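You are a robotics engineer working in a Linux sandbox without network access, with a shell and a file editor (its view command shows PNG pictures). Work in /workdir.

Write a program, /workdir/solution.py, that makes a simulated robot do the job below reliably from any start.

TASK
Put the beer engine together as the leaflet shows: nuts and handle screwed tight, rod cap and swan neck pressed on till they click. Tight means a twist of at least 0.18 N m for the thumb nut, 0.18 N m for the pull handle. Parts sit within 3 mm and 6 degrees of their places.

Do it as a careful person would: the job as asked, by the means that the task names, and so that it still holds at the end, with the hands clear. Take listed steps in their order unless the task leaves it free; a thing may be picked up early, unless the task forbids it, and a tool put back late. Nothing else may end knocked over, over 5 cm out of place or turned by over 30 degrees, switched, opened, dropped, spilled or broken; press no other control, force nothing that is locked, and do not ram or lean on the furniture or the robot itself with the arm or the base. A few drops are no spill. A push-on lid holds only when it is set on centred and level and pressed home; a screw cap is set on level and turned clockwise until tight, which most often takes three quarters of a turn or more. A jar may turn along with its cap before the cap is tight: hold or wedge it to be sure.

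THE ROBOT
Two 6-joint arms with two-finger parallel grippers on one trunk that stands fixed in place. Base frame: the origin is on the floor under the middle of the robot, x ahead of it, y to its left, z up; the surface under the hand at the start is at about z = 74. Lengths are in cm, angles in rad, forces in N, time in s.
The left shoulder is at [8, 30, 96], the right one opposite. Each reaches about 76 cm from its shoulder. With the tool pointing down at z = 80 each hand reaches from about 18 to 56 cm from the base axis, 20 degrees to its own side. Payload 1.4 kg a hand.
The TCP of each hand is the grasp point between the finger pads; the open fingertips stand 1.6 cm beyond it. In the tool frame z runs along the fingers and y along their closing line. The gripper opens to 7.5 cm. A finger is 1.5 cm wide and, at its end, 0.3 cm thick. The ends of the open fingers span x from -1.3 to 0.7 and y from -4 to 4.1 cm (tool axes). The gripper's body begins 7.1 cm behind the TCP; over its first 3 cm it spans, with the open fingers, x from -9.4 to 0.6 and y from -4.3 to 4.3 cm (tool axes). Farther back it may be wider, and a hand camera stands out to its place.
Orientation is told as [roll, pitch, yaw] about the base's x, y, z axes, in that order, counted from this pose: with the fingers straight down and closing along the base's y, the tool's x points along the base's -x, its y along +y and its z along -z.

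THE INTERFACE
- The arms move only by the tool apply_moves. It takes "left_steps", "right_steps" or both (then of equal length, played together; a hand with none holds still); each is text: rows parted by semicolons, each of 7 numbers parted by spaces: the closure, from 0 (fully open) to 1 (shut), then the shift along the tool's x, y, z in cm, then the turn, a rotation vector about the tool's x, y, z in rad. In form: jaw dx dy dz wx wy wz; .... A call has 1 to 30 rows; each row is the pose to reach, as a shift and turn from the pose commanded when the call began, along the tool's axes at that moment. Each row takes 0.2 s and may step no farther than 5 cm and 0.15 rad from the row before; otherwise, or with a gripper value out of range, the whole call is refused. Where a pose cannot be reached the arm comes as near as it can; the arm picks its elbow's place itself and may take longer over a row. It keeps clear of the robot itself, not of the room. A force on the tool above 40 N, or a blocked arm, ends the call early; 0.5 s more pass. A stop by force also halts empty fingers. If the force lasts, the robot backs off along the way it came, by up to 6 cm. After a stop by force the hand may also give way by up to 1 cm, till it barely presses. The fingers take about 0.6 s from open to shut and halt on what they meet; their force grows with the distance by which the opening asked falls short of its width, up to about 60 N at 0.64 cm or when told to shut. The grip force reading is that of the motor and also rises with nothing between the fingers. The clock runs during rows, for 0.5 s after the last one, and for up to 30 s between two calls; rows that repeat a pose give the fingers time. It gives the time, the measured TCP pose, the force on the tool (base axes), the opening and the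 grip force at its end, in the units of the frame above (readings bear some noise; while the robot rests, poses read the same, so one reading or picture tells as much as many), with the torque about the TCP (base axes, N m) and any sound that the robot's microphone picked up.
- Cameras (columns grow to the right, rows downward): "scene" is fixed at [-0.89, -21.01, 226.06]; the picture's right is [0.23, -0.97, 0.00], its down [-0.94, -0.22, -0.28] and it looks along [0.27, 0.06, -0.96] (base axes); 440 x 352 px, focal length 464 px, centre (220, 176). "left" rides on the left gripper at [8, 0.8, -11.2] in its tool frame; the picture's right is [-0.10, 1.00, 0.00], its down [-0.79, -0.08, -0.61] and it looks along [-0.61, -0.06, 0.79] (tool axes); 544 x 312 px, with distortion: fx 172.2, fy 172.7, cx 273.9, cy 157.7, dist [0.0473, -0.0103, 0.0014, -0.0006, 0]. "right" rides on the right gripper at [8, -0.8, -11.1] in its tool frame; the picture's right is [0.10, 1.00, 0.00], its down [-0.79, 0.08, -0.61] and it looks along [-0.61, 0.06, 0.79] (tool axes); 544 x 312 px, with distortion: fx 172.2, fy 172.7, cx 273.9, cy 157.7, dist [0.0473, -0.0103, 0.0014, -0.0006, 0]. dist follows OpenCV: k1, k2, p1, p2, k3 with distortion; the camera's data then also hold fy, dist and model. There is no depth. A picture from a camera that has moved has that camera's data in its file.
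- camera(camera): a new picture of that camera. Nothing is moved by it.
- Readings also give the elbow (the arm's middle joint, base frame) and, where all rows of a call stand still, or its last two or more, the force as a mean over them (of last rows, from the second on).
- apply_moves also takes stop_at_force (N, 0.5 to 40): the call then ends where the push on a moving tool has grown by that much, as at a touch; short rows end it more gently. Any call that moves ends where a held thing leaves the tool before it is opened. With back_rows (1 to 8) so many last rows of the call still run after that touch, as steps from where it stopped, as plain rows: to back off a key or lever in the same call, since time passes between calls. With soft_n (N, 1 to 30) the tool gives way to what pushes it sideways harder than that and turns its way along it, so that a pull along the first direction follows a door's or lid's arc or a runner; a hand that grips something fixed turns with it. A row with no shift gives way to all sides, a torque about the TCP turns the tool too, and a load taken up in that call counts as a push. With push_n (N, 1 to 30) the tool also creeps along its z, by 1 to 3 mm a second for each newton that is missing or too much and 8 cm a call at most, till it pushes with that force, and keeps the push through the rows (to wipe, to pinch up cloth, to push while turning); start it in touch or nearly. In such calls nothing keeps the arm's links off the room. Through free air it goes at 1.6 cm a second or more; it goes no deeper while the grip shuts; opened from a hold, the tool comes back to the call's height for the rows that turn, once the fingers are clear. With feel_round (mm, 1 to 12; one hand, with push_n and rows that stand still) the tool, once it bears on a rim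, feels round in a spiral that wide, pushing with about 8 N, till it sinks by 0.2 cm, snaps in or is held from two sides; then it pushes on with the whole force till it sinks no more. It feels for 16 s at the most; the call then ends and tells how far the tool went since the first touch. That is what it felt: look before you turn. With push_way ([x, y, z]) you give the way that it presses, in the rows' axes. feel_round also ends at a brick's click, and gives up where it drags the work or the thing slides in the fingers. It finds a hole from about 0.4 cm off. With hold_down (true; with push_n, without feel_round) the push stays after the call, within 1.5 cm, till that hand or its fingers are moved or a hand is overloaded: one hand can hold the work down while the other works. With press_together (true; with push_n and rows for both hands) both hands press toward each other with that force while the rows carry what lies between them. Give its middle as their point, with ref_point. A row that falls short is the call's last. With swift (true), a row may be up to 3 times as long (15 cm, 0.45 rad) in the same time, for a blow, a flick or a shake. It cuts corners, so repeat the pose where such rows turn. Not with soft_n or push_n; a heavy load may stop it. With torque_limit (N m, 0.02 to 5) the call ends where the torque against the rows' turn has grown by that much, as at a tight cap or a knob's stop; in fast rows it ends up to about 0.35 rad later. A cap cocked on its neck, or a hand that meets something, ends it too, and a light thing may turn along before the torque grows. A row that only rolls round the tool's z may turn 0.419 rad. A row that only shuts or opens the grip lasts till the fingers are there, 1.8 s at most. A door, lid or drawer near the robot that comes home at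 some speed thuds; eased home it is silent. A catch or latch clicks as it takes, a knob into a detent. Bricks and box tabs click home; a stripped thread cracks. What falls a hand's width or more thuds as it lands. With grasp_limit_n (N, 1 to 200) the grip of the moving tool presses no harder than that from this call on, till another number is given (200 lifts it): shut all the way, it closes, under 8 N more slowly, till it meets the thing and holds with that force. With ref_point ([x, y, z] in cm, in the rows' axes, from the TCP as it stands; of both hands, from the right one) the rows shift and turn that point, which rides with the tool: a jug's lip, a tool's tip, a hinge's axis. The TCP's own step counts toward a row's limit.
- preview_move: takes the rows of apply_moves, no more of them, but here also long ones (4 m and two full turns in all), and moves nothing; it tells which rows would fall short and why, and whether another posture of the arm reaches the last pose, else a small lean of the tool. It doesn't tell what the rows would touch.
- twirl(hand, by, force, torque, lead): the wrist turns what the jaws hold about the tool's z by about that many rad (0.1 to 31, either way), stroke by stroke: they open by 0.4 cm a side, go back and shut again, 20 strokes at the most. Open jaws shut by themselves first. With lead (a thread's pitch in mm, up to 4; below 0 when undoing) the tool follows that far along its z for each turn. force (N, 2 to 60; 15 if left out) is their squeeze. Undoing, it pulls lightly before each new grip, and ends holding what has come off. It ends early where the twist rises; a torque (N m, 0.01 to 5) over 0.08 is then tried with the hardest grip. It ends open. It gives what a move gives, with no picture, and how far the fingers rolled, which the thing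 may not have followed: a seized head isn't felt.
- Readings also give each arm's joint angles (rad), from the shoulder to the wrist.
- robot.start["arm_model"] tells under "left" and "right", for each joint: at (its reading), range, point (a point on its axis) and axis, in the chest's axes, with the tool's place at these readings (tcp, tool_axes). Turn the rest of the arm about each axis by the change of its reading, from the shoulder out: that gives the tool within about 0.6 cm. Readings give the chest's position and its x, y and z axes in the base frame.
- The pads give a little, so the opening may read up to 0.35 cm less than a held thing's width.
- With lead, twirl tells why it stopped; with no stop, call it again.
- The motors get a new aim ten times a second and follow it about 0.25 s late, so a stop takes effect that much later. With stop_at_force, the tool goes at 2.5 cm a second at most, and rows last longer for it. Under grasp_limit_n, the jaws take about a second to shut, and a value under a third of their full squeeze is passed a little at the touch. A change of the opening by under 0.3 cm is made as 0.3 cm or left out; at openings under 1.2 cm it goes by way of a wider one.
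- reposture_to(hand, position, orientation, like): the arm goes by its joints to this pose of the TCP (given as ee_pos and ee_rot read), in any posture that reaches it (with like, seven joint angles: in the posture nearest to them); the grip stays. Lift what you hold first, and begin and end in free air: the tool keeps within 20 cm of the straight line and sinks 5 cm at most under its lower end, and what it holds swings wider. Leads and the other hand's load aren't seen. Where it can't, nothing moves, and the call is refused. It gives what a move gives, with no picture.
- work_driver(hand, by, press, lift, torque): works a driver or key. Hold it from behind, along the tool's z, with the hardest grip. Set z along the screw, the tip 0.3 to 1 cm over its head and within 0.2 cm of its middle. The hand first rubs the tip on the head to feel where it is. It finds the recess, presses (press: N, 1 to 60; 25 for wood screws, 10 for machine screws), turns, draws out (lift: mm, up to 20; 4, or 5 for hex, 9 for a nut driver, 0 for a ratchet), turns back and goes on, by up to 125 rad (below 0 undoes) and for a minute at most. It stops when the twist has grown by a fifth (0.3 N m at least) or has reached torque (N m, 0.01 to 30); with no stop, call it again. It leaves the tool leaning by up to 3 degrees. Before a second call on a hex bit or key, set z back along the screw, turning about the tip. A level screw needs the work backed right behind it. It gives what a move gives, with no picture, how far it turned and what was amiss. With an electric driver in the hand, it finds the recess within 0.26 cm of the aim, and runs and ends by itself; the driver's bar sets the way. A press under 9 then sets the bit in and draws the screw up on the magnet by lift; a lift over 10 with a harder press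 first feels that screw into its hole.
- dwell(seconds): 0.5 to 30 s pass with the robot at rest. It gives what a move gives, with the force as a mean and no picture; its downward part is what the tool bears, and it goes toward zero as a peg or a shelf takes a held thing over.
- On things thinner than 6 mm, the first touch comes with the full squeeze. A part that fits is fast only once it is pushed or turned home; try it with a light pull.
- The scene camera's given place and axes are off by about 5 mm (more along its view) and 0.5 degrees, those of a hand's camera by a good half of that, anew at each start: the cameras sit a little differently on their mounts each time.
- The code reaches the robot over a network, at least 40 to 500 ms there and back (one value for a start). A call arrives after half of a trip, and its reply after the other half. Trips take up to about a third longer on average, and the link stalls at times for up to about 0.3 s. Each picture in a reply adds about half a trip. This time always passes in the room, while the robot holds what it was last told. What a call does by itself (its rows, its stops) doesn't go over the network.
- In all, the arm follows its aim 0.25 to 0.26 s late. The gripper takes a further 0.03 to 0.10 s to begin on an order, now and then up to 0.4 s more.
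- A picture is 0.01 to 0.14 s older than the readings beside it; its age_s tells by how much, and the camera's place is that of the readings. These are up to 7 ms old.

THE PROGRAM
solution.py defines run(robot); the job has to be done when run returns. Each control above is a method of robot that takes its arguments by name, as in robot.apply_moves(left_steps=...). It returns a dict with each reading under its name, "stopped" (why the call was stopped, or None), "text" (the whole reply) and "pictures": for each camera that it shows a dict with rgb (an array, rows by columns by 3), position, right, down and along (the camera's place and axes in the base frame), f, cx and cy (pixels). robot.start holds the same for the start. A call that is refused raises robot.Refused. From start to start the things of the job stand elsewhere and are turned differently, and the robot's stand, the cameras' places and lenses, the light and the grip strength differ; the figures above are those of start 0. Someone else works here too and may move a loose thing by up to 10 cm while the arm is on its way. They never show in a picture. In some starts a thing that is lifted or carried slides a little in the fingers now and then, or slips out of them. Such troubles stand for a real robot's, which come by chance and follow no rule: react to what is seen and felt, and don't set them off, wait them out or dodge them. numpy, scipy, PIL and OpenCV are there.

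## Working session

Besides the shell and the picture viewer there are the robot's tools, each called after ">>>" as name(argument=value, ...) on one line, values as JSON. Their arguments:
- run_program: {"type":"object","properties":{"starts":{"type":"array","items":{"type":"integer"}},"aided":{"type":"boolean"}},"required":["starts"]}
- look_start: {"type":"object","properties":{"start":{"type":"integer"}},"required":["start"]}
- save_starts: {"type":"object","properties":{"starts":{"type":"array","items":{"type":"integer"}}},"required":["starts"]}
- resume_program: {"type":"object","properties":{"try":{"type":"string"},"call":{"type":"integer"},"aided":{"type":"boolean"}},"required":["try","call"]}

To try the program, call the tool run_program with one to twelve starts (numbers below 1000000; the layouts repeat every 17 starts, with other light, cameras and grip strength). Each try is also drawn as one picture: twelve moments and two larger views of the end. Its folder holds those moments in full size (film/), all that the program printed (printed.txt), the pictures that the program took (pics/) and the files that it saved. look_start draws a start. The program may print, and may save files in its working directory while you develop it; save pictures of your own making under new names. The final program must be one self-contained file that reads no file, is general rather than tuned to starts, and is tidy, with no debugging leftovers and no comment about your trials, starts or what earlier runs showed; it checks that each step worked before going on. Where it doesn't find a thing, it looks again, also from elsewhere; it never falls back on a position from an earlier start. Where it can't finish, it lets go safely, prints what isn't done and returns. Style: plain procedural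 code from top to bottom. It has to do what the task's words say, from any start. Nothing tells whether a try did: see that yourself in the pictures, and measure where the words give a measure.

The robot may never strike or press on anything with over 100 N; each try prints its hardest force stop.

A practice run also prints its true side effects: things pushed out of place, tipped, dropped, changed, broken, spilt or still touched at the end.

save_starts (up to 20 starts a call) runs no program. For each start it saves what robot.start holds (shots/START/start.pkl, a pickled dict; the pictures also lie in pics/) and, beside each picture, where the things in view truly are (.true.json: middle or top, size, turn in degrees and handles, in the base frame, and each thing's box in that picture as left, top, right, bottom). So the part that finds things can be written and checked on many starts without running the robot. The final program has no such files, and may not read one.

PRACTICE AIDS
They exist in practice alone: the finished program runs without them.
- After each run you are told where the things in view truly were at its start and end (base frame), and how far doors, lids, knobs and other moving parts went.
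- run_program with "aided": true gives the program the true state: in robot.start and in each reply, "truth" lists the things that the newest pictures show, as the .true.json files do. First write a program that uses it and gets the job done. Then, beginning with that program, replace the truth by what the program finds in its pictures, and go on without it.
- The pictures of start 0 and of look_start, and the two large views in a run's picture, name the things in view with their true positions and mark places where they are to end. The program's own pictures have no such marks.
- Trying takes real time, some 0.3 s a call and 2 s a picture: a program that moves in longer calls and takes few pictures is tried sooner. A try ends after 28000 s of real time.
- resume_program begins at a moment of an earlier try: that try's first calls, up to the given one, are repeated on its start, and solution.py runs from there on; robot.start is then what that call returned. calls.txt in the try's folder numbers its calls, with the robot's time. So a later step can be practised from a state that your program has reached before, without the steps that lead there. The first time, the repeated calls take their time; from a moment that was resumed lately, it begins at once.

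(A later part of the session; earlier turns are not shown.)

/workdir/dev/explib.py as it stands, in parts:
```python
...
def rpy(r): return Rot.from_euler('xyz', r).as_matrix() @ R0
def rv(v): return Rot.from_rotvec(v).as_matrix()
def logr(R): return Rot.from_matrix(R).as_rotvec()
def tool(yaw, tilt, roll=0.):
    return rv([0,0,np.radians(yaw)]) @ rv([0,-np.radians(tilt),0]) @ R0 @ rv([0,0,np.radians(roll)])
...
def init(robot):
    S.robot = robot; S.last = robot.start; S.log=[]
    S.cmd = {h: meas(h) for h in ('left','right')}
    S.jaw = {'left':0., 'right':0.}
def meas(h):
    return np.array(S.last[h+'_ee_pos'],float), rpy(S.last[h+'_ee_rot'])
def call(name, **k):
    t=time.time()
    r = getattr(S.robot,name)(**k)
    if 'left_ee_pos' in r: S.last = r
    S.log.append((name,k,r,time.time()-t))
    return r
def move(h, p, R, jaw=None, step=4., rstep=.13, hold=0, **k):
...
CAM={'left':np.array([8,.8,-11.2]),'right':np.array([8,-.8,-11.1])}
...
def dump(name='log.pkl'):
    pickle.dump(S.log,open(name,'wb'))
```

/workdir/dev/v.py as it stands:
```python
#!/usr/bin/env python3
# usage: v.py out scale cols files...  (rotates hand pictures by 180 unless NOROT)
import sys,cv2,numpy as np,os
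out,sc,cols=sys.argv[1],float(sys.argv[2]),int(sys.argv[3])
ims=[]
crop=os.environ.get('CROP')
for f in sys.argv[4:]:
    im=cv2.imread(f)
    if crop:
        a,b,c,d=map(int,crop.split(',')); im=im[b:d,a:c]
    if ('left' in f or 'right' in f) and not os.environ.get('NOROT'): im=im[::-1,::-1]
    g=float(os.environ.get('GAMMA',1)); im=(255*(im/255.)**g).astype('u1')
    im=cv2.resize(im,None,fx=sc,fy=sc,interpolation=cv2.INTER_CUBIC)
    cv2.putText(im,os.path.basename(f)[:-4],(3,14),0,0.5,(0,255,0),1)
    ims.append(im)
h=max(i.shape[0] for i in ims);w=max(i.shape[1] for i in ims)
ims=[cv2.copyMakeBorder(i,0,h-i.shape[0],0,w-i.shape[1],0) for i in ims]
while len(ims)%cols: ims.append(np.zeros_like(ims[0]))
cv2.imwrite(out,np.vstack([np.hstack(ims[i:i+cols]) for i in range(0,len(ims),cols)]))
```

>>> run_program(starts=[7])

```text
start 7: the program ran to its end; ended at 31 s after 29 calls; force stops 0; side effects: none; picture: runs/004_start7/film.png
truly, at the start (base frame, cm): inlet poppet middle [37.8, 40.2, 75.3], turned -104.0 degrees; sealing ring middle [48.2, -24.5, 77.0], turned -95.0 degrees; pump cylinder middle [35.3, 23.3, 77.7], turned 136.0 degrees; piston middle [45.3, 15.7, 80.0], turned -88.0 degrees; cylinder head middle [32.5, -9.8, 75.3], turned 156.0 degrees; gland bush middle [44.4, 48.8, 75.1], turned 139.0 degrees; rocker arm middle [65.4, -22.9, 76.6], turned -81.0 degrees; pivot pin middle [46.3, -32.3, 76.8], turned -95.0 degrees; drip catcher middle [29.1, 9.4, 75.0], turned -64.0 degrees; pump clip middle [34.9, -53.5, 78.2], turned 164.0 degrees; thumb nut middle [46.4, 3.2, 74.8], turned -93.0 degrees; thumb nut middle [28.3, -24.7, 74.8], turned -75.0 degrees; rod cap middle [42.2, -1.5, 74.9], turned -59.0 degrees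; swan neck middle [55.0, 29.9, 82.6], turned -92.0 degrees; pull handle middle [49.0, -38.6, 85.5], turned -95.0 degrees; peg board middle [47.6, -30.9, 75.7], turned -95.0 degrees
truly, at the end (base frame, cm): sealing ring middle [48.2, -24.5, 77.0], turned -95.0 degrees; pump cylinder middle [35.3, 23.3, 77.7], turned 136.0 degrees; piston middle [45.3, 15.7, 80.0], turned -88.0 degrees; cylinder head middle [32.5, -9.8, 75.3], turned 156.0 degrees; gland bush middle [44.4, 48.8, 75.1], turned 139.0 degrees; rocker arm middle [65.4, -22.9, 76.6], turned -81.0 degrees; pivot pin middle [46.3, -32.3, 76.8], turned -95.0 degrees; drip catcher middle [29.1, 9.4, 75.0], turned -64.0 degrees; pump clip middle [34.9, -53.5, 78.2], turned 164.0 degrees; thumb nut middle [46.4, 3.2, 74.8], turned -93.0 degrees; thumb nut middle [28.3, -24.7, 74.8], turned -75.0 degrees; rod cap middle [42.2, -1.5, 74.9], turned -59.0 degrees; swan neck middle [55.3, 31.1, 82.6], turned -93.0 degrees; pull handle middle [49.0, -38.6, 85.5], turned -95.0 degrees; leaflet middle [72.6, 37.2, 87.3], turned -83.0 degrees; parts block middle [51.3, 34.1, 75.0], turned -90.0 degrees
28 16 [ 70.15154241  53.01952442 100.76414468] [69.94, 52.81, 101.19] False
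28 8 [ 71.12649716  45.0791552  100.76414468] [71.02, 44.98, 100.84] False
28 0 [ 72.10145191  37.13878599 100.76414468] [71.89, 37.09, 100.52] False
28 -8 [ 73.07640665  29.19841678 100.76414468] [73.29, 29.12, 101.05] False
28 -16 [ 74.0513614   21.25804756 100.76414468] [74.15, 21.0, 101.02] False
21 -16 [70.89711574 20.8707549  94.52709901] [71.0, 20.91, 94.38] False
21 -8 [69.92216099 28.81112411 94.52709901] [70.07, 28.56, 94.81] False
21 0 [68.94720624 36.75149332 94.52709901] [69.05, 36.37, 94.7] False
21 8 [67.97225149 44.69186254 94.52709901] [67.85, 44.45, 94.6] False
21 16 [66.99729675 52.63223175 94.52709901] [66.95, 52.43, 94.51] False
22 13 [67.8135113  49.70992082 95.41810553] [67.82, 49.44, 95.55] False
12 13 [63.30744607 49.15664558 86.50804029] [63.36, 48.84, 86.21] False
22 13 [67.8135113  49.70992082 95.41810553] [67.99, 49.55, 95.41] False
22 -15 [71.22585292 21.91862857 95.41810553] [71.19, 21.69, 95.67] False
12 -15 [66.71978768 21.36535333 86.50804029] [66.7, 21.22, 86.31] False
22 -15 [71.22585292 21.91862857 95.41810553] [71.39, 21.74, 95.72] False
```

```bash
cd /workdir; ls runs/004_start7/pics/*left.png | tr '\n' ' '; f=(runs/004_start7/pics/*left.png); python3 dev/v.py tmp/a.png 1 3 ${f[@]:1:12}
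```

```text
runs/004_start7/pics/000_left.png runs/004_start7/pics/004_left.png runs/004_start7/pics/006_left.png runs/004_start7/pics/008_left.png runs/004_start7/pics/010_left.png runs/004_start7/pics/013_left.png runs/004_start7/pics/015_left.png runs/004_start7/pics/017_left.png runs/004_start7/pics/020_left.png runs/004_start7/pics/022_left.png runs/004_start7/pics/024_left.png runs/004_start7/pics/028_left.png runs/004_start7/pics/033_left.png 
```

View /workdir/tmp/a.png

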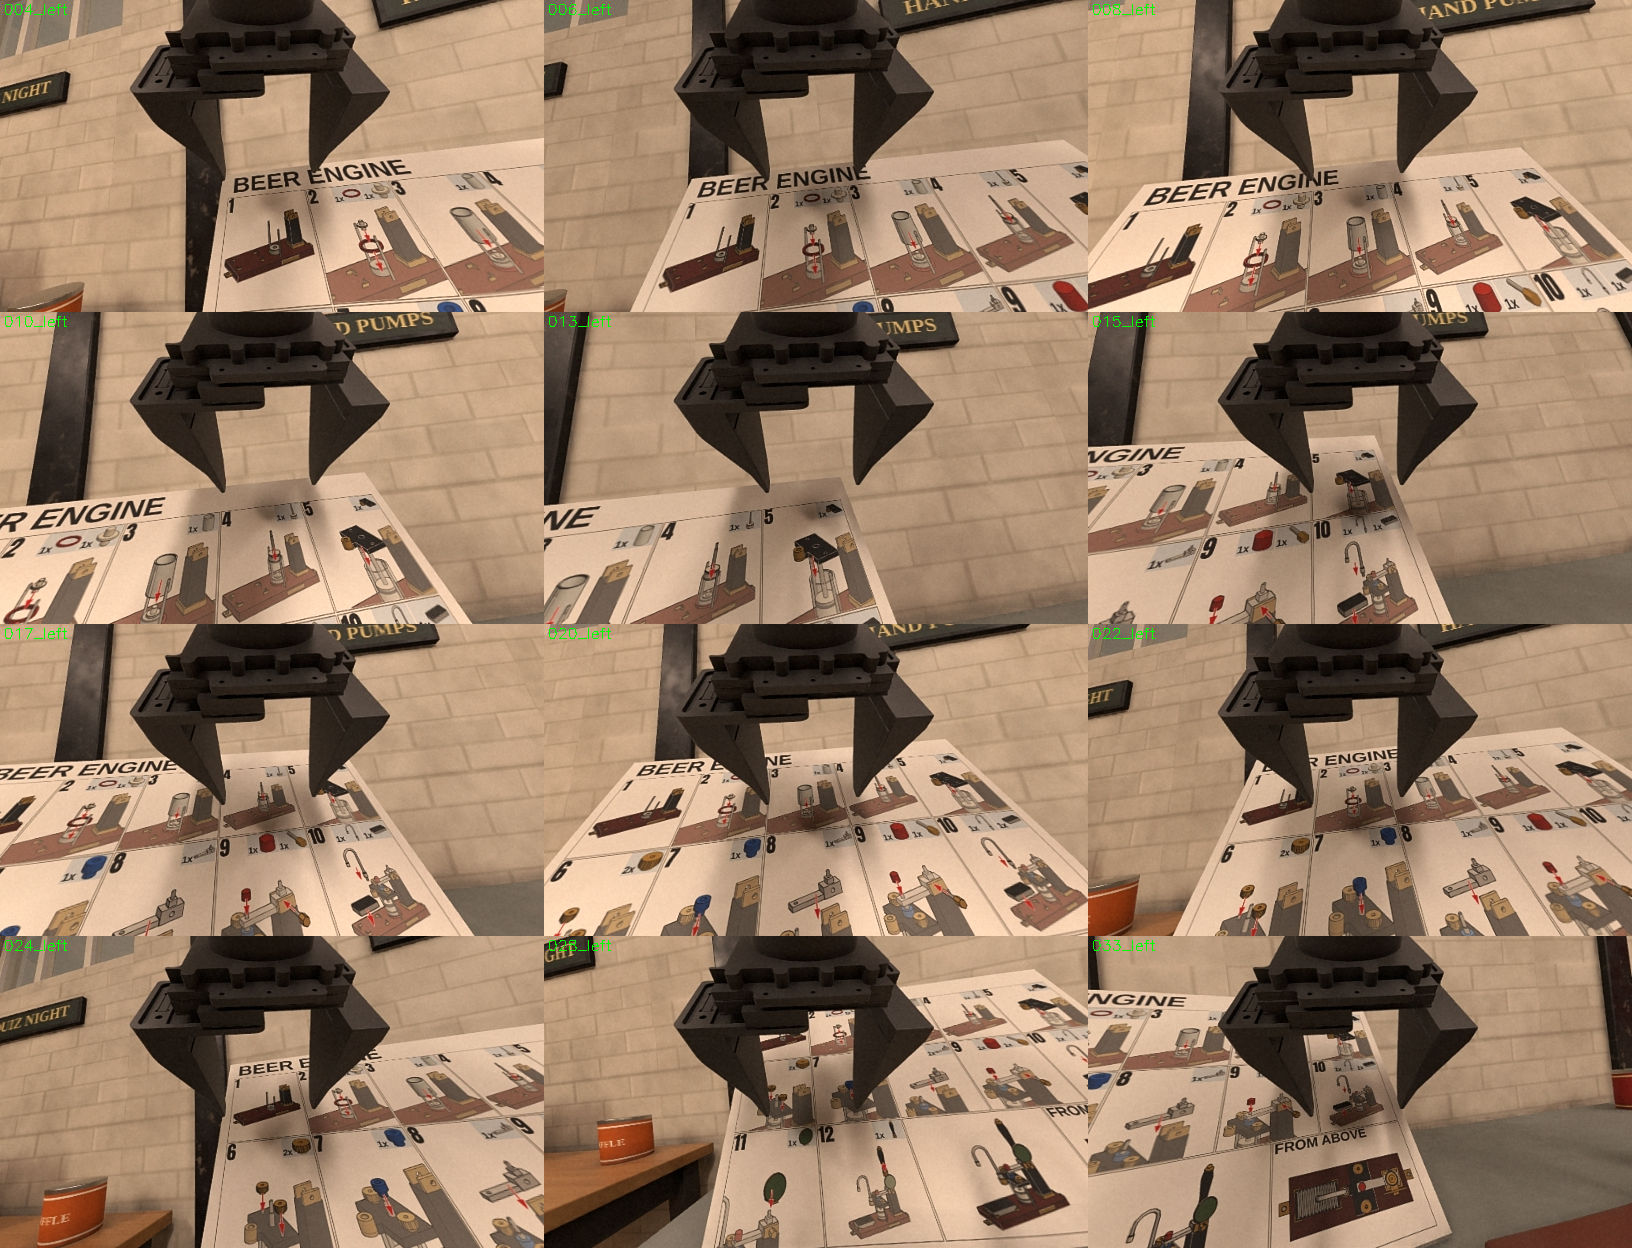

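```bash
cd /workdir; cat > tmp/leaf.py <<'E'
import pickle,cv2,numpy as np
L=[l[2]['pictures']['left'] for l in pickle.load(open('runs/004_start7/log.pkl','rb')) if l[0]=='camera']
L0=[l[2]['pictures']['left'] for l in pickle.load(open('runs/003_start7/log.pkl','rb')) if l[0]=='camera']
a=np.radians(7); ex=np.array([np.cos(a),np.sin(a),0]); ey=np.array([-np.sin(a),np.cos(a),0]); ez=np.array([0,0,1.])
t=np.radians(63); o=np.array([72.6,37.2,74])-9.65*ex
up=ex*np.cos(t)+ez*np.sin(t)
def proj(p,P):
    d=P-p['position']; z=d@p['along']; x=d@p['right']/z; y=d@p['down']/z
    k=p['dist']; r=x*x+y*y; g=1+k[0]*r+k[1]*r*r
    u=p['cx']+p['f']*(x*g+2*k[2]*x*y+k[3]*(r+2*x*x)); v=p['cy']+p['fy']*(y*g+k[2]*(r+2*y*y)+2*k[3]*x*y)
    bad=(r>3.4)|(z<1); u[bad]=-9;v[bad]=-9
    return u.astype('f4'),v.astype('f4')
S,Y=np.meshgrid(np.arange(32,-2,-.025),np.arange(23,-23,-.025),indexing='ij')
P=o+S[...,None]*up+Y[...,None]*ey
def rect(p):
    u,v=proj(p,P); im=cv2.remap(p['rgb'][:,:,::-1],u,v,cv2.INTER_LANCZOS4)
    gy,gx=np.gradient(u);hy,hx=np.gradient(v); res=np.abs(gx*hy-gy*hx)
    m=(u>2)&(u<541)&(v>2)&(v<309)&((v<125)|(u<140)|(u>430))
    return im,m,res*m
ref,_,_=rect(L0[3])
sift=cv2.SIFT_create()
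R=[rect(p) for p in L]
done=[]
acc=ref.astype('f4')*1e-6;W=np.full(ref.shape[:2],1e-6,'f4')
for i in [7,8,6,2,1,0,3,4,5,9,10,11]:
    im,m,res=R[i]
    cur=(acc/W[...,None]).astype('u1')
    k1,d1=sift.detectAndCompute(cv2.cvtColor(im,6),m.astype('u1'));k2,d2=sift.detectAndCompute(cv2.cvtColor(cur,6),None)
    g=[a for a,b in cv2.BFMatcher().knnMatch(d1,d2,k=2) if a.distance<.8*b.distance and np.hypot(*(np.array(k1[a.queryIdx].pt)-k2[a.trainIdx].pt))<120]
    H,inl=cv2.findHomography(np.float32([k1[a.queryIdx].pt for a in g]),np.float32([k2[a.trainIdx].pt for a in g]),cv2.RANSAC,3)
    print(i,inl.sum())
    sz=ref.shape[1::-1]
    w=cv2.warpPerspective((np.clip(res,0,.5)*m).astype('f4'),H,sz); w=(w*5)**6
    acc+=cv2.warpPerspective(im,H,sz).astype('f4')*w[...,None];W+=w
out=(acc/W[...,None]).astype('u1')
cv2.imwrite('tmp/leaflet.png',out)
E
python3 tmp/leaf.py
```

```text
7 118
8 283
6 313
2 196
1 234
0 190
3 225
4 134
5 192
9 210
10 92
11 168
```

View /workdir/tmp/leaflet.png

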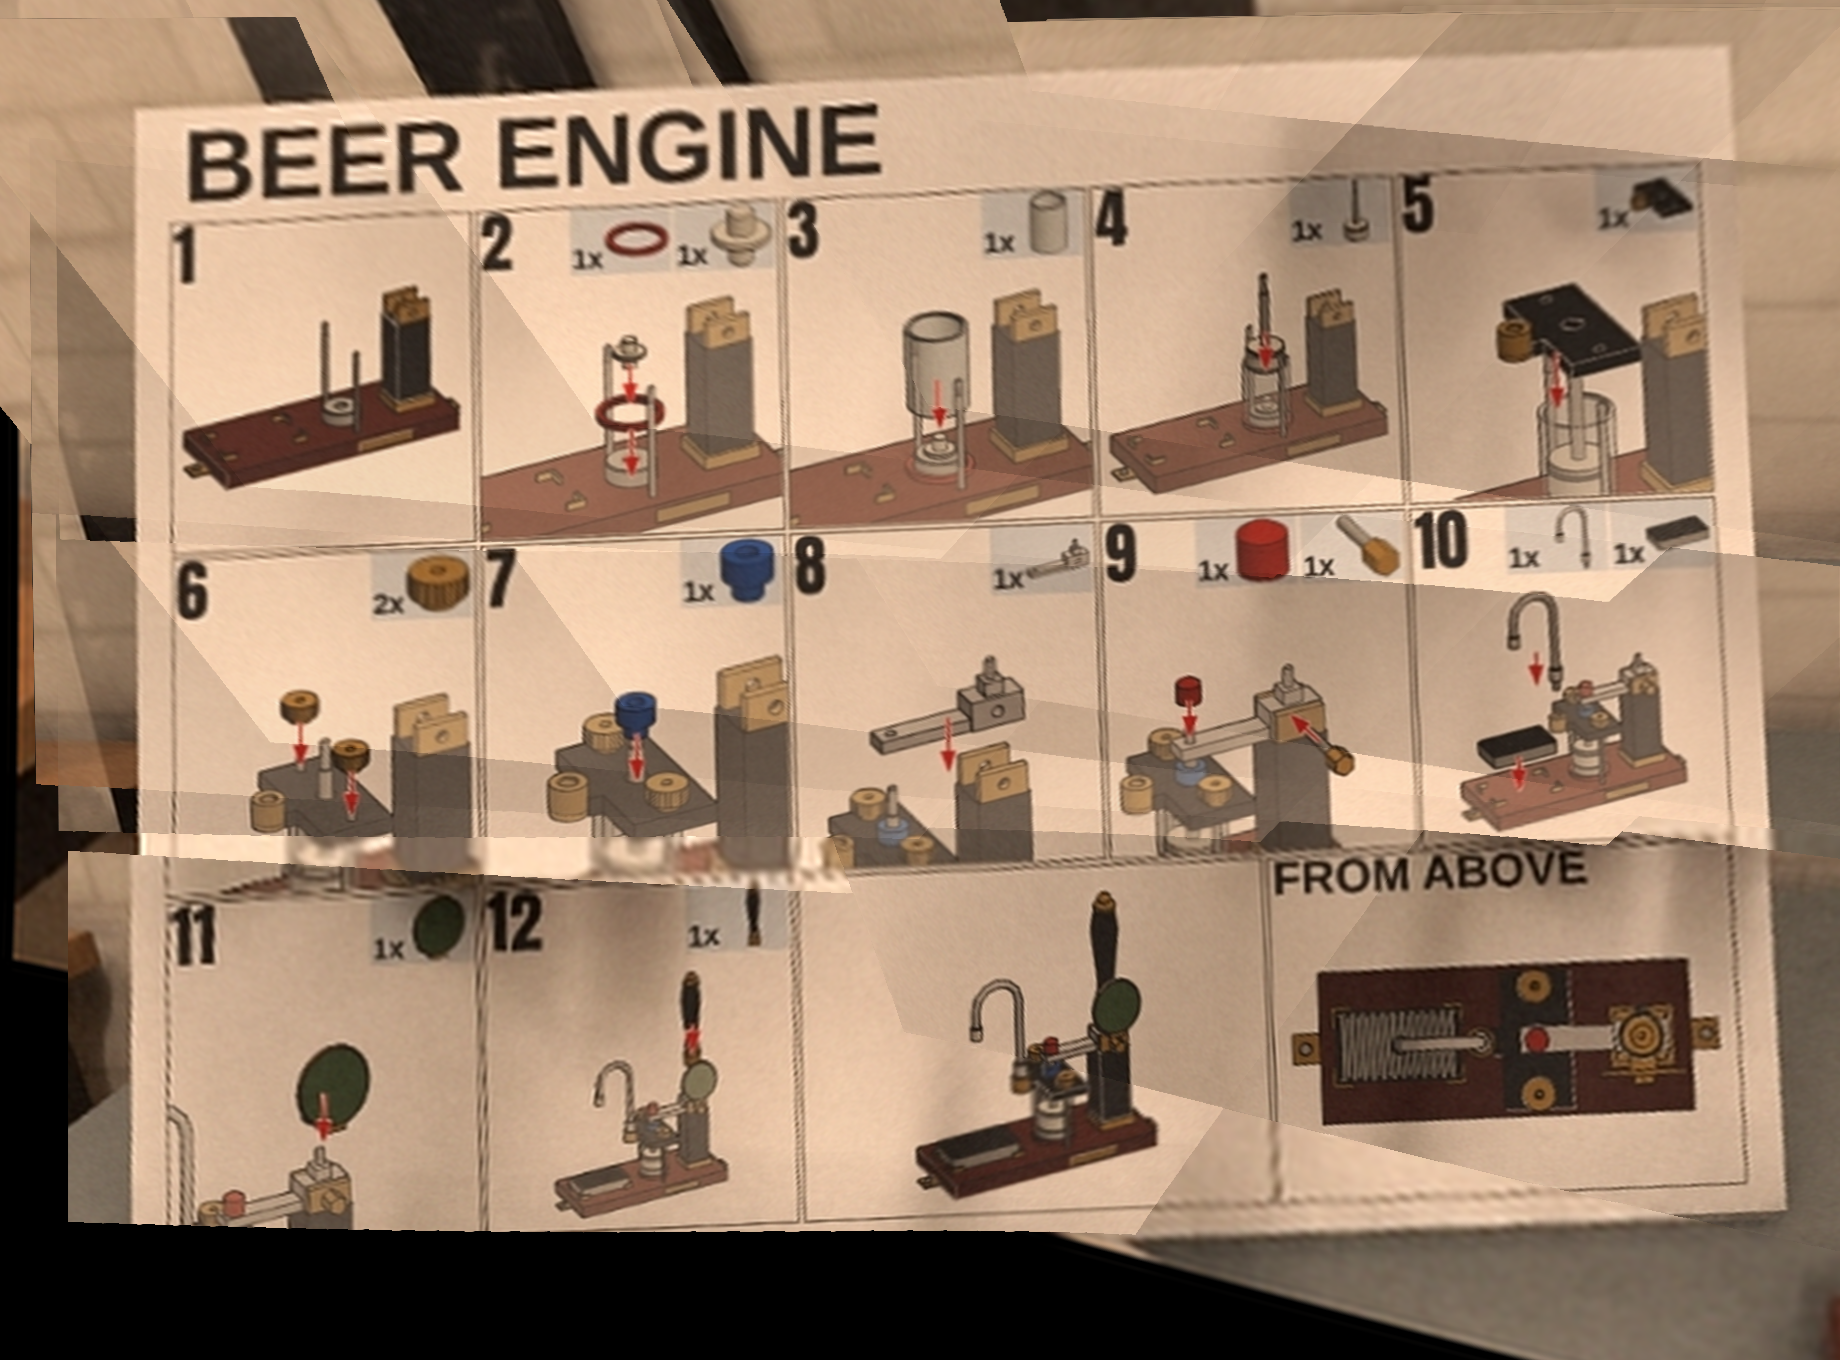

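```bash
cd /workdir
cat > dev/kin.py <<'E'
SIDE={'left':1.,'right':-1.}
L1,L2,L5,L6,LX,ELB=26.4,25.226,7.40,16.62,4.40,0.2400
QLO=np.array([-2.58,-1.53,0.30,-1.536,0.035,-2.06]); QHI=np.array([3.02,2.06,3.05,1.536,3.107,2.06])
def ik(h,p,R):
    s=SIDE[h]; w=p-LX*R[:,0]-L6*R[:,2]
    a=np.arctan2(w[1]-30*s,w[0]-6); er=np.array([np.cos(a),np.sin(a),0]); et=np.array([-er[1],er[0],0])
    z=R[:,2]; phi=np.arctan2(z@er,z[2])%(2*np.pi); side=np.arcsin(np.clip(z@et,-1,1))
    r=np.hypot(w[1]-30*s,w[0]-6)-2-L5*np.sin(phi); u=w[2]-96-L5*np.cos(phi)
    c=(r*r+u*u-L1*L1-L2*L2)/(2*L1*L2)
    if abs(c)>1: return None
    e=np.arccos(c); q2=np.arctan2(r,u)-np.arctan2(L2*np.sin(e),L1+L2*c)
    x0=er*np.cos(phi)-np.array([0,0,np.sin(phi)])
    q7=np.arctan2(-R[:,1]@x0,R[:,0]@x0)
    return np.array([-s*a,q2,e+ELB,phi-q2-e-ELB,np.pi/2+s*side,s*q7])
def reach(h,p,R,m=.05):
    q=ik(h,p,R); return q is not None and np.all(q>QLO+m) and np.all(q<QHI-m)
E
cat > tmp/t.py <<'E'
exec(open('dev/explib.py').read()); exec(open('dev/kin.py').read())
np.set_printoptions(precision=3,suppress=True,linewidth=150)
for f in ('runs/003_start7/log.pkl','runs/004_start7/log.pkl'):
  for l in pickle.load(open(f,'rb'))[:12]:
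    r=l[2]
    if l[0]=='apply_moves':
        for h in ('left',):
            print(h,ik(h,np.array(r[h+'_ee_pos']),rpy(r[h+'_ee_rot'])),np.delete(r[h+'_joint angles'],2))
h='right';print(h,ik(h,np.array(r[h+'_ee_pos']),rpy(r[h+'_ee_rot'])),np.delete(r[h+'_joint angles'],2))
E
python3 tmp/t.py
```

```text
left [-0.001 -0.399  1.814  0.943  1.573  0.004] [-0.003 -0.4    1.813  0.942  1.569 -0.007]
left [-0.137  0.917  0.328  1.358  1.501  0.116] [-0.136  0.916  0.328  1.358  1.503 -0.115]
left [-0.138  0.928  0.301  1.371  1.502  0.116] [-0.138  0.92   0.318  1.361  1.501 -0.117]
left [ 0.169  0.926  0.318  1.359  1.657 -0.143] [0.169 0.927 0.316 1.36  1.658 0.143]
left [ 0.001 -0.342  1.81   0.719  1.573  0.001] [ 0.    -0.342  1.81   0.719  1.573 -0.002]
left [-0.372  0.896  0.822  0.267  1.434  0.066] [-0.372  0.897  0.82   0.269  1.436 -0.066]
left [-0.242  0.827  0.953  0.213  1.499  0.031] [-0.243  0.824  0.958  0.211  1.499 -0.031]
left [-0.11   0.799  1.015  0.178  1.56   0.002] [-0.11   0.799  1.014  0.18   1.562 -0.002]
left [ 0.026  0.858  0.891  0.241  1.633 -0.03 ] [0.028 0.859 0.892 0.239 1.635 0.03 ]
left [ 0.16   0.971  0.683  0.34   1.704 -0.06 ] [0.159 0.97  0.684 0.339 1.702 0.059]
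left [ 0.17   0.811  1.237 -0.051  1.71  -0.061] [ 0.171  0.812  1.236 -0.049  1.71   0.061]
right [-0.649  0.088  1.535  1.512  1.58   0.645] [-0.649  0.087  1.534  1.513  1.58  -0.646]
```

```bash
cd /workdir; sed -i 's/np.pi\/2+s\*side,s\*q7/np.pi\/2+s*side,-s*q7/' dev/kin.py
cat > dev/e1.py <<'E'
def view(h,T,dist,yaw,tilt,off=20):
    R=tool(yaw,tilt); e=np.radians(52.4+off-tilt); y=np.radians(yaw)
    c=np.array(T)-dist*np.array([np.cos(e)*np.cos(y),np.cos(e)*np.sin(y),-np.sin(e)])
    return c-R@CAM[h],R,c
def run(robot):
    init(robot)
    r=move('right',[30,-35,108],tool(0,20))
    r=move('left',[30,35,108],tool(0,20))
    T=(51.3,17,80)
    for h,V in (('left',[(T,d,y,t) for d in (32,24) for t in (0,15,30,45) for y in ((-90,-60,-30,0,30) if t%30==0 else (30,0,-30,-60,-90))]),
                ('right',[(T,d,y,t) for d in (32,24) for t in (15,30,45) for y in ((15,40,65,90) if t%30==0 else (90,65,40,15))])):
        for v in V:
            p,R,c=view(h,*v)
            if not reach(h,p,R) or p[2]<95.5 or c[2]<93: print('skip',h,v[1:],p.round(),c.round()); continue
            r=move(h,p,R,hold=1); print(h,v[1:],(r[h+'_ee_pos']-p).round(2),np.degrees(logr(meas(h)[1]@R.T)).round(2),r[h+'_force'])
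            call('camera',camera=h)
        move(h,[30,40*SIDE[h],110],tool(0,20))
    call('camera',camera='scene')
    dump()
E
cat dev/explib.py dev/kin.py dev/e1.py > solution.py
```

```text
(no output)
```

>>> run_program(starts=[2], aided=true)

```text
start 2: the program ran to its end; ended at 33 s after 25 calls; force stops 0; side effects: none; picture: runs/005_start2/film.png
truly, at the start (base frame, cm): inlet poppet middle [35.3, 35.7, 75.3], turned -104.0 degrees; sealing ring middle [46.5, -4.2, 77.0], turned -91.0 degrees; pump cylinder middle [57.1, 50.0, 77.7], turned 124.0 degrees; piston middle [28.1, 18.6, 80.0], turned -89.0 degrees; cylinder head middle [28.9, 8.2, 75.3], turned -66.0 degrees; gland bush middle [24.4, 63.4, 75.1], turned 73.0 degrees; rocker arm middle [59.0, -29.2, 76.6], turned 9.0 degrees; pivot pin middle [45.1, -12.1, 76.8], turned -91.0 degrees; drip catcher middle [24.1, 28.5, 75.0], turned -86.0 degrees; pump clip middle [39.8, -29.3, 78.2], turned -47.0 degrees; thumb nut middle [57.7, 1.7, 74.8], turned -66.0 degrees; thumb nut middle [39.7, 22.7, 74.8], turned 19.0 degrees; rod cap middle [30.6, 28.7, 74.9], turned -167.0 degrees; swan neck middle [45.5, 46.6, 82.6], turned -88.0 degrees; pull handle middle [48.2, -18.2, 85.5], turned -91.0 degrees; peg board middle [46.4, -10.7, 75.7], turned -91.0 degrees
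truly, at the end (base frame, cm): inlet poppet middle [35.3, 35.7, 75.3], turned -104.0 degrees; sealing ring middle [46.5, -4.2, 77.0], turned -91.0 degrees; pump cylinder middle [57.1, 50.0, 77.7], turned 124.0 degrees; piston middle [28.1, 18.6, 80.0], turned -89.0 degrees; cylinder head middle [28.9, 8.2, 75.3], turned -66.0 degrees; gland bush middle [24.4, 63.4, 75.1], turned 73.0 degrees; rocker arm middle [59.0, -29.2, 76.6], turned 9.0 degrees; pivot pin middle [45.1, -12.1, 76.8], turned -91.0 degrees; drip catcher middle [24.1, 28.5, 75.0], turned -86.0 degrees; pump clip middle [39.8, -29.3, 78.2], turned -47.0 degrees; thumb nut middle [57.7, 1.7, 74.8], turned -66.0 degrees; thumb nut middle [39.7, 22.7, 74.8], turned 19.0 degrees; rod cap middle [30.6, 28.7, 74.9], turned -167.0 degrees; swan neck middle [45.5, 46.6, 82.6], turned -88.0 degrees; pull handle middle [48.2, -18.2, 85.5], turned -91.0 degrees; parts block middle [41.4, 49.5, 75.0], turned -88.0 degrees
27. 31. 95.]
skip left (32, -60, 45) [43. 29. 92.] [37. 42. 95.]
skip left (32, -90, 45) [50. 32. 92.] [51. 45. 95.]
skip left (24, -90, 0) [50. 16. 92.] [ 51.  24. 103.]
skip left (24, -60, 0) [51. 16. 92.] [ 48.  23. 103.]
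skip left (24, -30, 0) [52. 16. 92.] [ 45.  21. 103.]
skip left (24, 0, 0) [52. 16. 92.] [ 44.  17. 103.]
skip left (24, 30, 0) [52. 17. 92.] [ 45.  13. 103.]
skip left (24, 30, 15) [50. 15. 91.] [ 40.  11. 100.]
skip left (24, 0, 15) [49. 16. 91.] [ 38.  17. 100.]
skip left (24, -30, 15) [49. 17. 91.] [ 40.  23. 100.]
skip left (24, -60, 15) [49. 19. 91.] [ 45.  28. 100.]
skip left (24, -90, 15) [50. 19. 91.] [ 51.  30. 100.]
skip left (24, -90, 30) [50. 22. 90.] [51. 35. 96.]
skip left (24, -60, 30) [48. 21. 90.] [42. 32. 96.]
skip left (24, -30, 30) [46. 19. 90.] [36. 26. 96.]
skip left (24, 0, 30) [46. 16. 90.] [34. 17. 96.]
skip left (24, 30, 30) [47. 14. 90.] [36.  8. 96.]
skip left (24, 30, 45) [45. 12. 89.] [33.  6. 91.]
skip left (24, 0, 45) [44. 16. 89.] [30. 17. 91.]
skip left (24, -30, 45) [44. 20. 89.] [33. 28. 91.]
skip left (24, -60, 45) [47. 23. 89.] [41. 35. 91.]
skip left (24, -90, 45) [50. 25. 89.] [51. 38. 91.]
skip right (32, 90, 15) [50. 10. 98.] [ 51.  -0. 107.]
skip right (32, 65, 15) [48. 11. 98.] [ 44.   1. 107.]
skip right (32, 40, 15) [46. 13. 98.] [ 38.   6. 107.]
skip right (32, 15, 15) [45. 16. 98.] [ 35.  13. 107.]
skip right (32, 15, 30) [40. 15. 96.] [ 28.  11. 102.]
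right (32, 40, 30) [-0.11  0.02  0.1 ] [ 0.05 -0.21 -0.29] [-2.9, -3.2, -1.3]
right (32, 65, 30) [-0.06 -0.17 -0.09] [-0.14  0.18 -0.26] [3.9, 3.0, 1.6]
skip right (32, 90, 30) [50.  6. 96.] [ 51.  -7. 102.]
skip right (32, 90, 45) [50.  2. 93.] [ 51. -11.  95.]
skip right (32, 65, 45) [44.  4. 93.] [39. -9. 95.]
skip right (32, 40, 45) [39.  8. 93.] [30. -1. 95.]
skip right (32, 15, 45) [37. 14. 93.] [24. 10. 95.]
skip right (24, 90, 15) [50. 15. 92.] [ 51.   4. 100.]
skip right (24, 65, 15) [50. 15. 92.] [ 46.   5. 100.]
skip right (24, 40, 15) [49. 16. 92.] [ 41.   9. 100.]
skip right (24, 15, 15) [49. 17. 92.] [ 39.  14. 100.]
skip right (24, 15, 30) [46. 16. 91.] [34. 12. 96.]
skip right (24, 40, 30) [47. 14. 91.] [38.  6. 96.]
skip right (24, 65, 30) [48. 13. 91.] [44.  1. 96.]
skip right (24, 90, 30) [50. 12. 91.] [51. -1. 96.]
skip right (24, 90, 45) [50.  9. 89.] [51. -4. 91.]
skip right (24, 65, 45) [47. 10. 89.] [42. -2. 91.]
skip right (24, 40, 45) [45. 13. 89.] [35.  3. 91.]
skip right (24, 15, 45) [44. 16. 89.] [31. 11. 91.]
```

```bash
cd /workdir; grep -v skip runs/005_start2/printed.txt; f=(runs/005_start2/pics/0*[lt].png runs/005_start2/pics/0*right.png); ls runs/005_start2/pics/*.png | xargs -n1 basename | tr '\n' ' '; python3 dev/v.py tmp/a.png 1 3 $(ls runs/005_start2/pics/*.png | grep -v -e 000_ -e scene)
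```

```text
left (32, 30, 15) [-0.04 -0.33  0.06] [-0.13 -0.22 -0.15] [-1.6, 1.2, -0.3]
left (32, 0, 15) [-0.13  0.04 -0.1 ] [ 0.17 -0.13  0.33] [3.2, -1.4, 1.4]
left (32, -30, 15) [ 0.12 -0.05 -0.01] [ 0.21 -0.2   0.05] [2.2, -0.7, 0.0]
left (32, -60, 15) [0.06 0.03 0.05] [ 0.37 -0.43  0.04] [-3.1, -0.2, -0.7]
left (32, -60, 30) [-0.01  0.15 -0.12] [ 0.48  0.16 -0.05] [2.3, 1.0, 0.8]
left (32, -30, 30) [-0.06  0.03 -0.11] [ 0.02  0.23 -0.37] [2.0, 1.3, -0.4]
left (32, 0, 30) [0.05 0.09 0.07] [-0.2  -0.19 -0.23] [-0.5, -0.5, 0.4]
left (32, 30, 30) [ 0.   -0.05  0.02] [-0.02  0.03  0.02] [-4.5, 2.6, -1.3]
right (32, 40, 30) [-0.11  0.02  0.1 ] [ 0.05 -0.21 -0.29] [-2.9, -3.2, -1.3]
right (32, 65, 30) [-0.06 -0.17 -0.09] [-0.14  0.18 -0.26] [3.9, 3.0, 1.6]
000_left.png 000_right.png 000_scene.png 005_left.png 007_left.png 009_left.png 012_left.png 014_left.png 016_left.png 019_left.png 021_left.png 025_right.png 028_right.png 030_scene.png 
```

View /workdir/tmp/a.png

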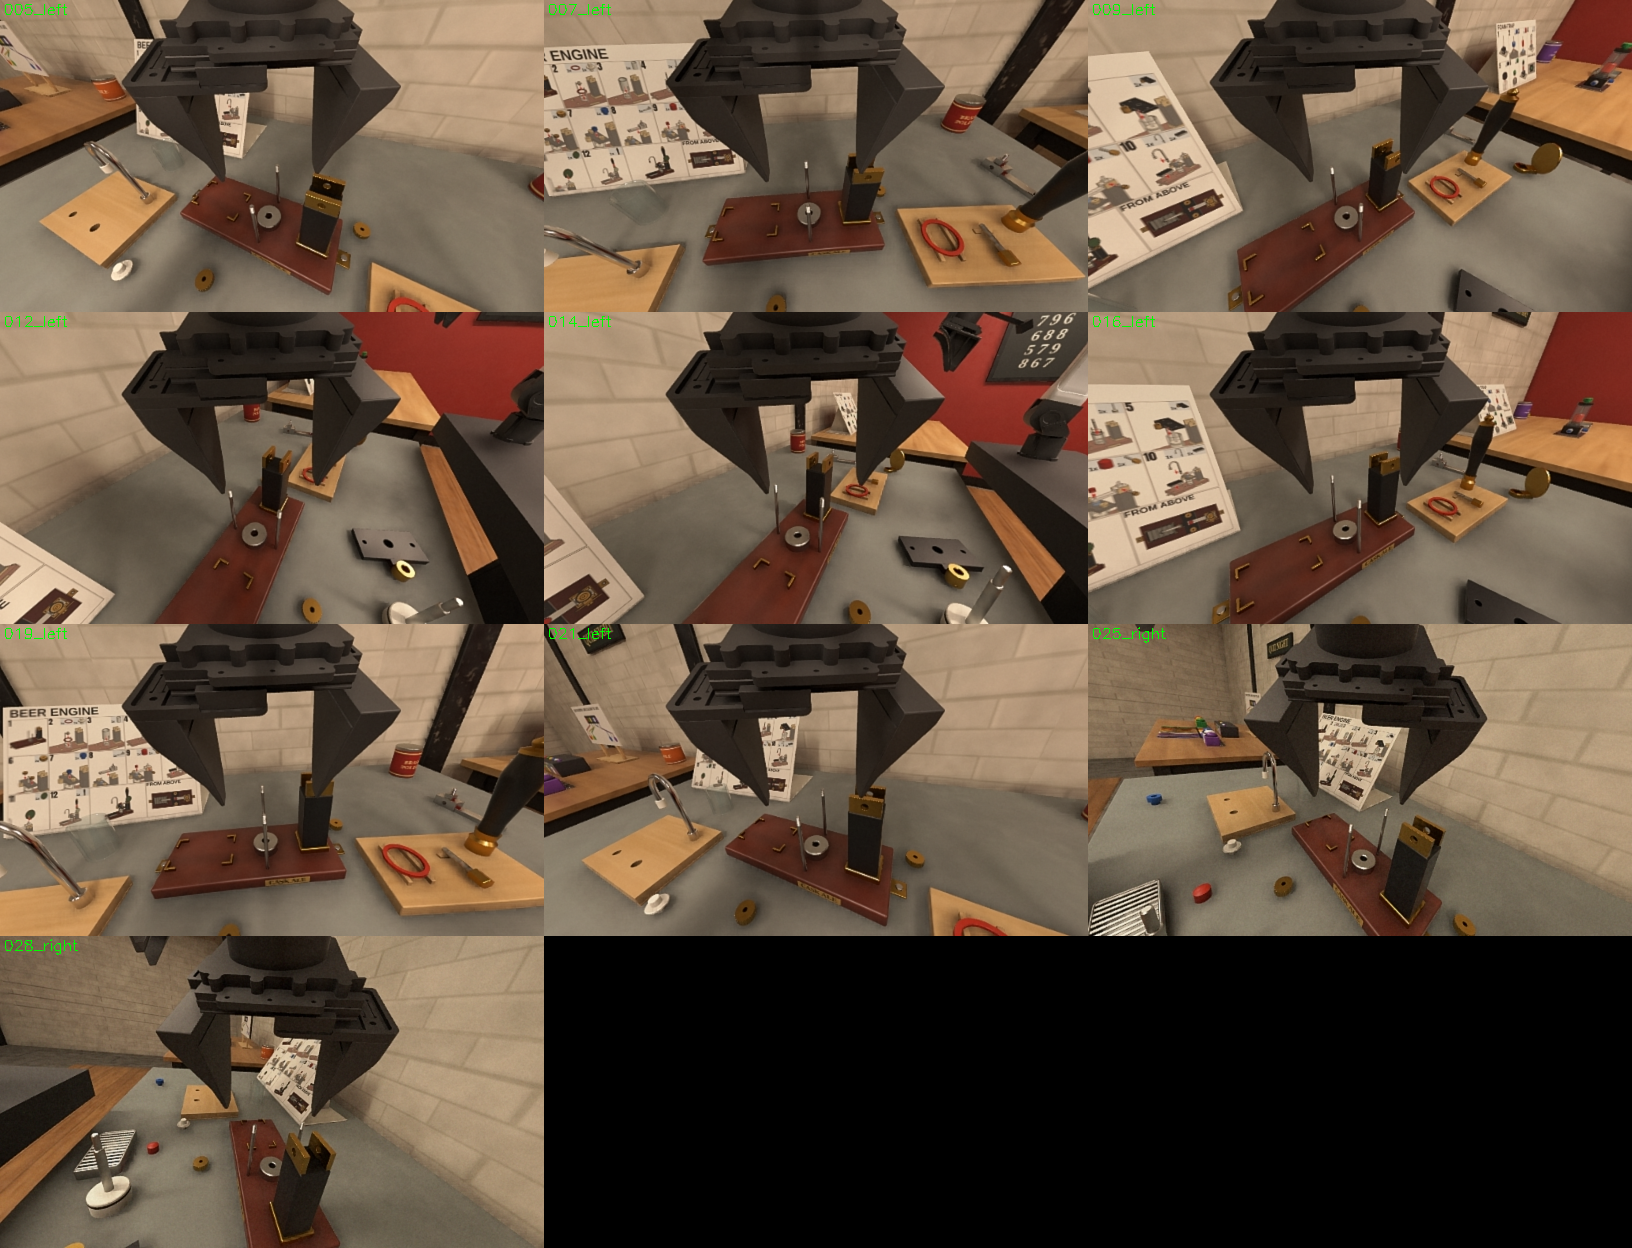

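```bash
cd /workdir; cat > dev/crude.py <<'E'
def hand_pts(h):
    P=[]
    for s in (-1,1):
        for t in np.linspace(0,1,7):
            P.append((-.3-3*t,s*(3.9+.3*t),1.2-8*t,.8+1.6*t))
    for x in (-8,-4.4,-1):
        for y in (-3.5,0,3.5): P.append((x,y,-8.6,2))
    for z in (-11,-14,-17,-20,-23): P.append((-4.4,0,z,3.6))
    P.append((-8.4,0,-16.6,4))
    c=CAM[h]; P.append((*c,2.4))
    for t in (.3,.6): P.append((*(c*(1-t)+t*np.array([-2,0,-14])),1.2))
    return np.array(P)
def crude_clear(h,p,R,obs):
    H=hand_pts(h); W=H[:,:3]@R.T+p; d=W[:,2]-74
    for c,yaw,half in obs:
        q=np.abs((W-c)@rv([0,0,np.radians(yaw)]))-half
        d=np.minimum(d,np.linalg.norm(np.maximum(q,0),axis=1)+np.minimum(q.max(1),0))
    return (d-H[:,3]).min()
def path_clear(h,a,b,obs):
    w=logr(a[1].T@b[1]); m=9
    for t in np.linspace(0,1,14):
        p=a[0]*(1-t)+b[0]*t; R=a[1]@rv(w*t)
        if not reach(h,p,R,0.0): return -9
        m=min(m,crude_clear(h,p,R,obs))
    return m
def truth_obs(truth):
    o=[]
    for t in truth:
        s=np.array(t['size'])
        if t['tilt']>45: s=np.array([s.max(),s.max(),2])
        o.append((np.array(t['centre']),t['yaw'],s/2))
    return o
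def safe_go(h,p,R,obs,m=1.2):
    a=S.cmd[h]
    if path_clear(h,a,(p,R),obs)>m: return move(h,p,R,hold=1)
    rng=np.random.default_rng(0)
    for i in range(300):
        t=rng.random(); v=(a[0]*(1-t)+p*t+rng.normal(0,6,3)+[-4,0,10], a[1]@rv(logr(a[1].T@R)*t)@rv([0,rng.normal(0,.3),0]))
        if reach(h,*v) and path_clear(h,a,v,obs)>m and path_clear(h,v,(p,R),obs)>m:
            move(h,*v); return move(h,p,R,hold=1)
    return None
def view(h,T,dist,yaw,tilt,off=20,side=0):
    R=tool(yaw,tilt); e=np.radians(52.4+off-tilt); y=np.radians(yaw+side)
    c=np.array(T)-dist*np.array([np.cos(e)*np.cos(y),np.cos(e)*np.sin(y),-np.sin(e)])
    return c-R@CAM[h],R
E
cat > dev/e1.py <<'E'
import json
def run(robot):
    init(robot)
    T={}
    for t in robot.start['truth']: T[t['name']+str(t['centre'])]=t
    obs=truth_obs(T.values())
    obs+=[(np.array([51.3,19.5,75]),0,np.array([6.2,17,1.2])),(np.array([51.3,17.3,80]),0,np.array([5,1,7])),(np.array([51.3,9.3,82]),0,np.array([3,3,9.5])),
          (np.array([75,55,87]),0,np.array([12,24,14])),(np.array([41.4,49.5,75]),-88,np.array([10,7.5,1]))]
    move('right',[28,-42,110],tool(0,20))
    move('left',[30,42,110],tool(0,20))
    rng=np.random.default_rng(1)
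    tg=[('boss',(51.3,17.3,78)),('post',(51.3,9.3,88)),('tray',(51.3,28,76))]+[(t['name'],t['centre']) for t in T.values()]
    f=open('views.txt','w')
    for h in ('left','right'):
        for name,c in tg:
            if (h=='left')!=(c[1]>12) and name not in('boss','post'): continue
            C=[]
            for i in range(900):
                v=(rng.uniform(9,22),rng.uniform(-100,100),rng.uniform(-15,65),rng.uniform(8,28),rng.uniform(-30,30))
                p,R=view(h,c,*v)
                if reach(h,p,R,.12) and p[0]>18 and p[1]*SIDE[h]>-22 and crude_clear(h,p,R,obs)>1.8:
                    d=p+R@CAM[h]-c; C.append((v,p,R,d/np.linalg.norm(d)))
            got=[]
            for k in range(5 if name in('boss','post') else 3):
                if not C: break
                sc=[x[0][0]+sum(14*np.exp(-np.sum((x[3]-g)**2)/.4) for g in got) for x in C]
                v,p,R,d=C.pop(int(np.argmin(sc)))
                if safe_go(h,p,R,obs) is None: continue
                got.append(d); call('camera',camera=h); S.log[-1][2]['tag']=(name,c)
                print(name,h,np.round(v),file=f)
        safe_go(h,np.array([28,42*SIDE[h],110.]),tool(0,20),obs)
    call('camera',camera='scene')
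    dump()
E
cat dev/explib.py dev/kin.py dev/crude.py dev/e1.py > solution.py
```

```text
(no output)
```

>>> run_program(starts=[2], aided=true)

```text
start 2: the program ran to its end; ended at 259 s after 131 calls; force stops 1, the hardest at 41 N; side effects: none; picture: runs/006_start2/film.png
truly, at the start (base frame, cm): inlet poppet middle [35.3, 35.7, 75.3], turned -104.0 degrees; sealing ring middle [46.5, -4.2, 77.0], turned -91.0 degrees; pump cylinder middle [57.1, 50.0, 77.7], turned 124.0 degrees; piston middle [28.1, 18.6, 80.0], turned -89.0 degrees; cylinder head middle [28.9, 8.2, 75.3], turned -66.0 degrees; gland bush middle [24.4, 63.4, 75.1], turned 73.0 degrees; rocker arm middle [59.0, -29.2, 76.6], turned 9.0 degrees; pivot pin middle [45.1, -12.1, 76.8], turned -91.0 degrees; drip catcher middle [24.1, 28.5, 75.0], turned -86.0 degrees; pump clip middle [39.8, -29.3, 78.2], turned -47.0 degrees; thumb nut middle [57.7, 1.7, 74.8], turned -66.0 degrees; thumb nut middle [39.7, 22.7, 74.8], turned 19.0 degrees; rod cap middle [30.6, 28.7, 74.9], turned -167.0 degrees; swan neck middle [45.5, 46.6, 82.6], turned -88.0 degrees; pull handle middle [48.2, -18.2, 85.5], turned -91.0 degrees; peg board middle [46.4, -10.7, 75.7], turned -91.0 degrees
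truly, at the end (base frame, cm): inlet poppet middle [35.3, 35.7, 75.3], turned -104.0 degrees; sealing ring middle [46.5, -4.2, 77.0], turned -91.0 degrees; piston middle [28.1, 18.6, 80.0], turned -89.0 degrees; cylinder head middle [28.9, 8.2, 75.3], turned -66.0 degrees; gland bush middle [24.4, 63.4, 75.1], turned 73.0 degrees; rocker arm middle [59.0, -29.2, 76.6], turned 9.0 degrees; pivot pin middle [45.1, -12.1, 76.8], turned -91.0 degrees; drip catcher middle [24.1, 28.5, 75.0], turned -86.0 degrees; pump clip middle [39.8, -29.3, 78.2], turned -47.0 degrees; thumb nut middle [57.7, 1.7, 74.8], turned -66.0 degrees; thumb nut middle [39.7, 22.7, 74.8], turned 19.0 degrees; rod cap middle [30.6, 28.7, 74.9], turned -167.0 degrees; swan neck middle [46.2, 48.8, 82.5], turned -45.0 degrees; pull handle middle [48.2, -18.2, 85.5], turned -91.0 degrees; peg board middle [46.4, -10.7, 75.7], turned -91.0 degrees; parts block middle [43.7, 51.8, 75.0], turned -79.0 degrees
STOP stopped in row 11 (right hand): the force on the tool passed its limit at 41 N (the readings are from after the stop); the commanded pose is now the measured one
```

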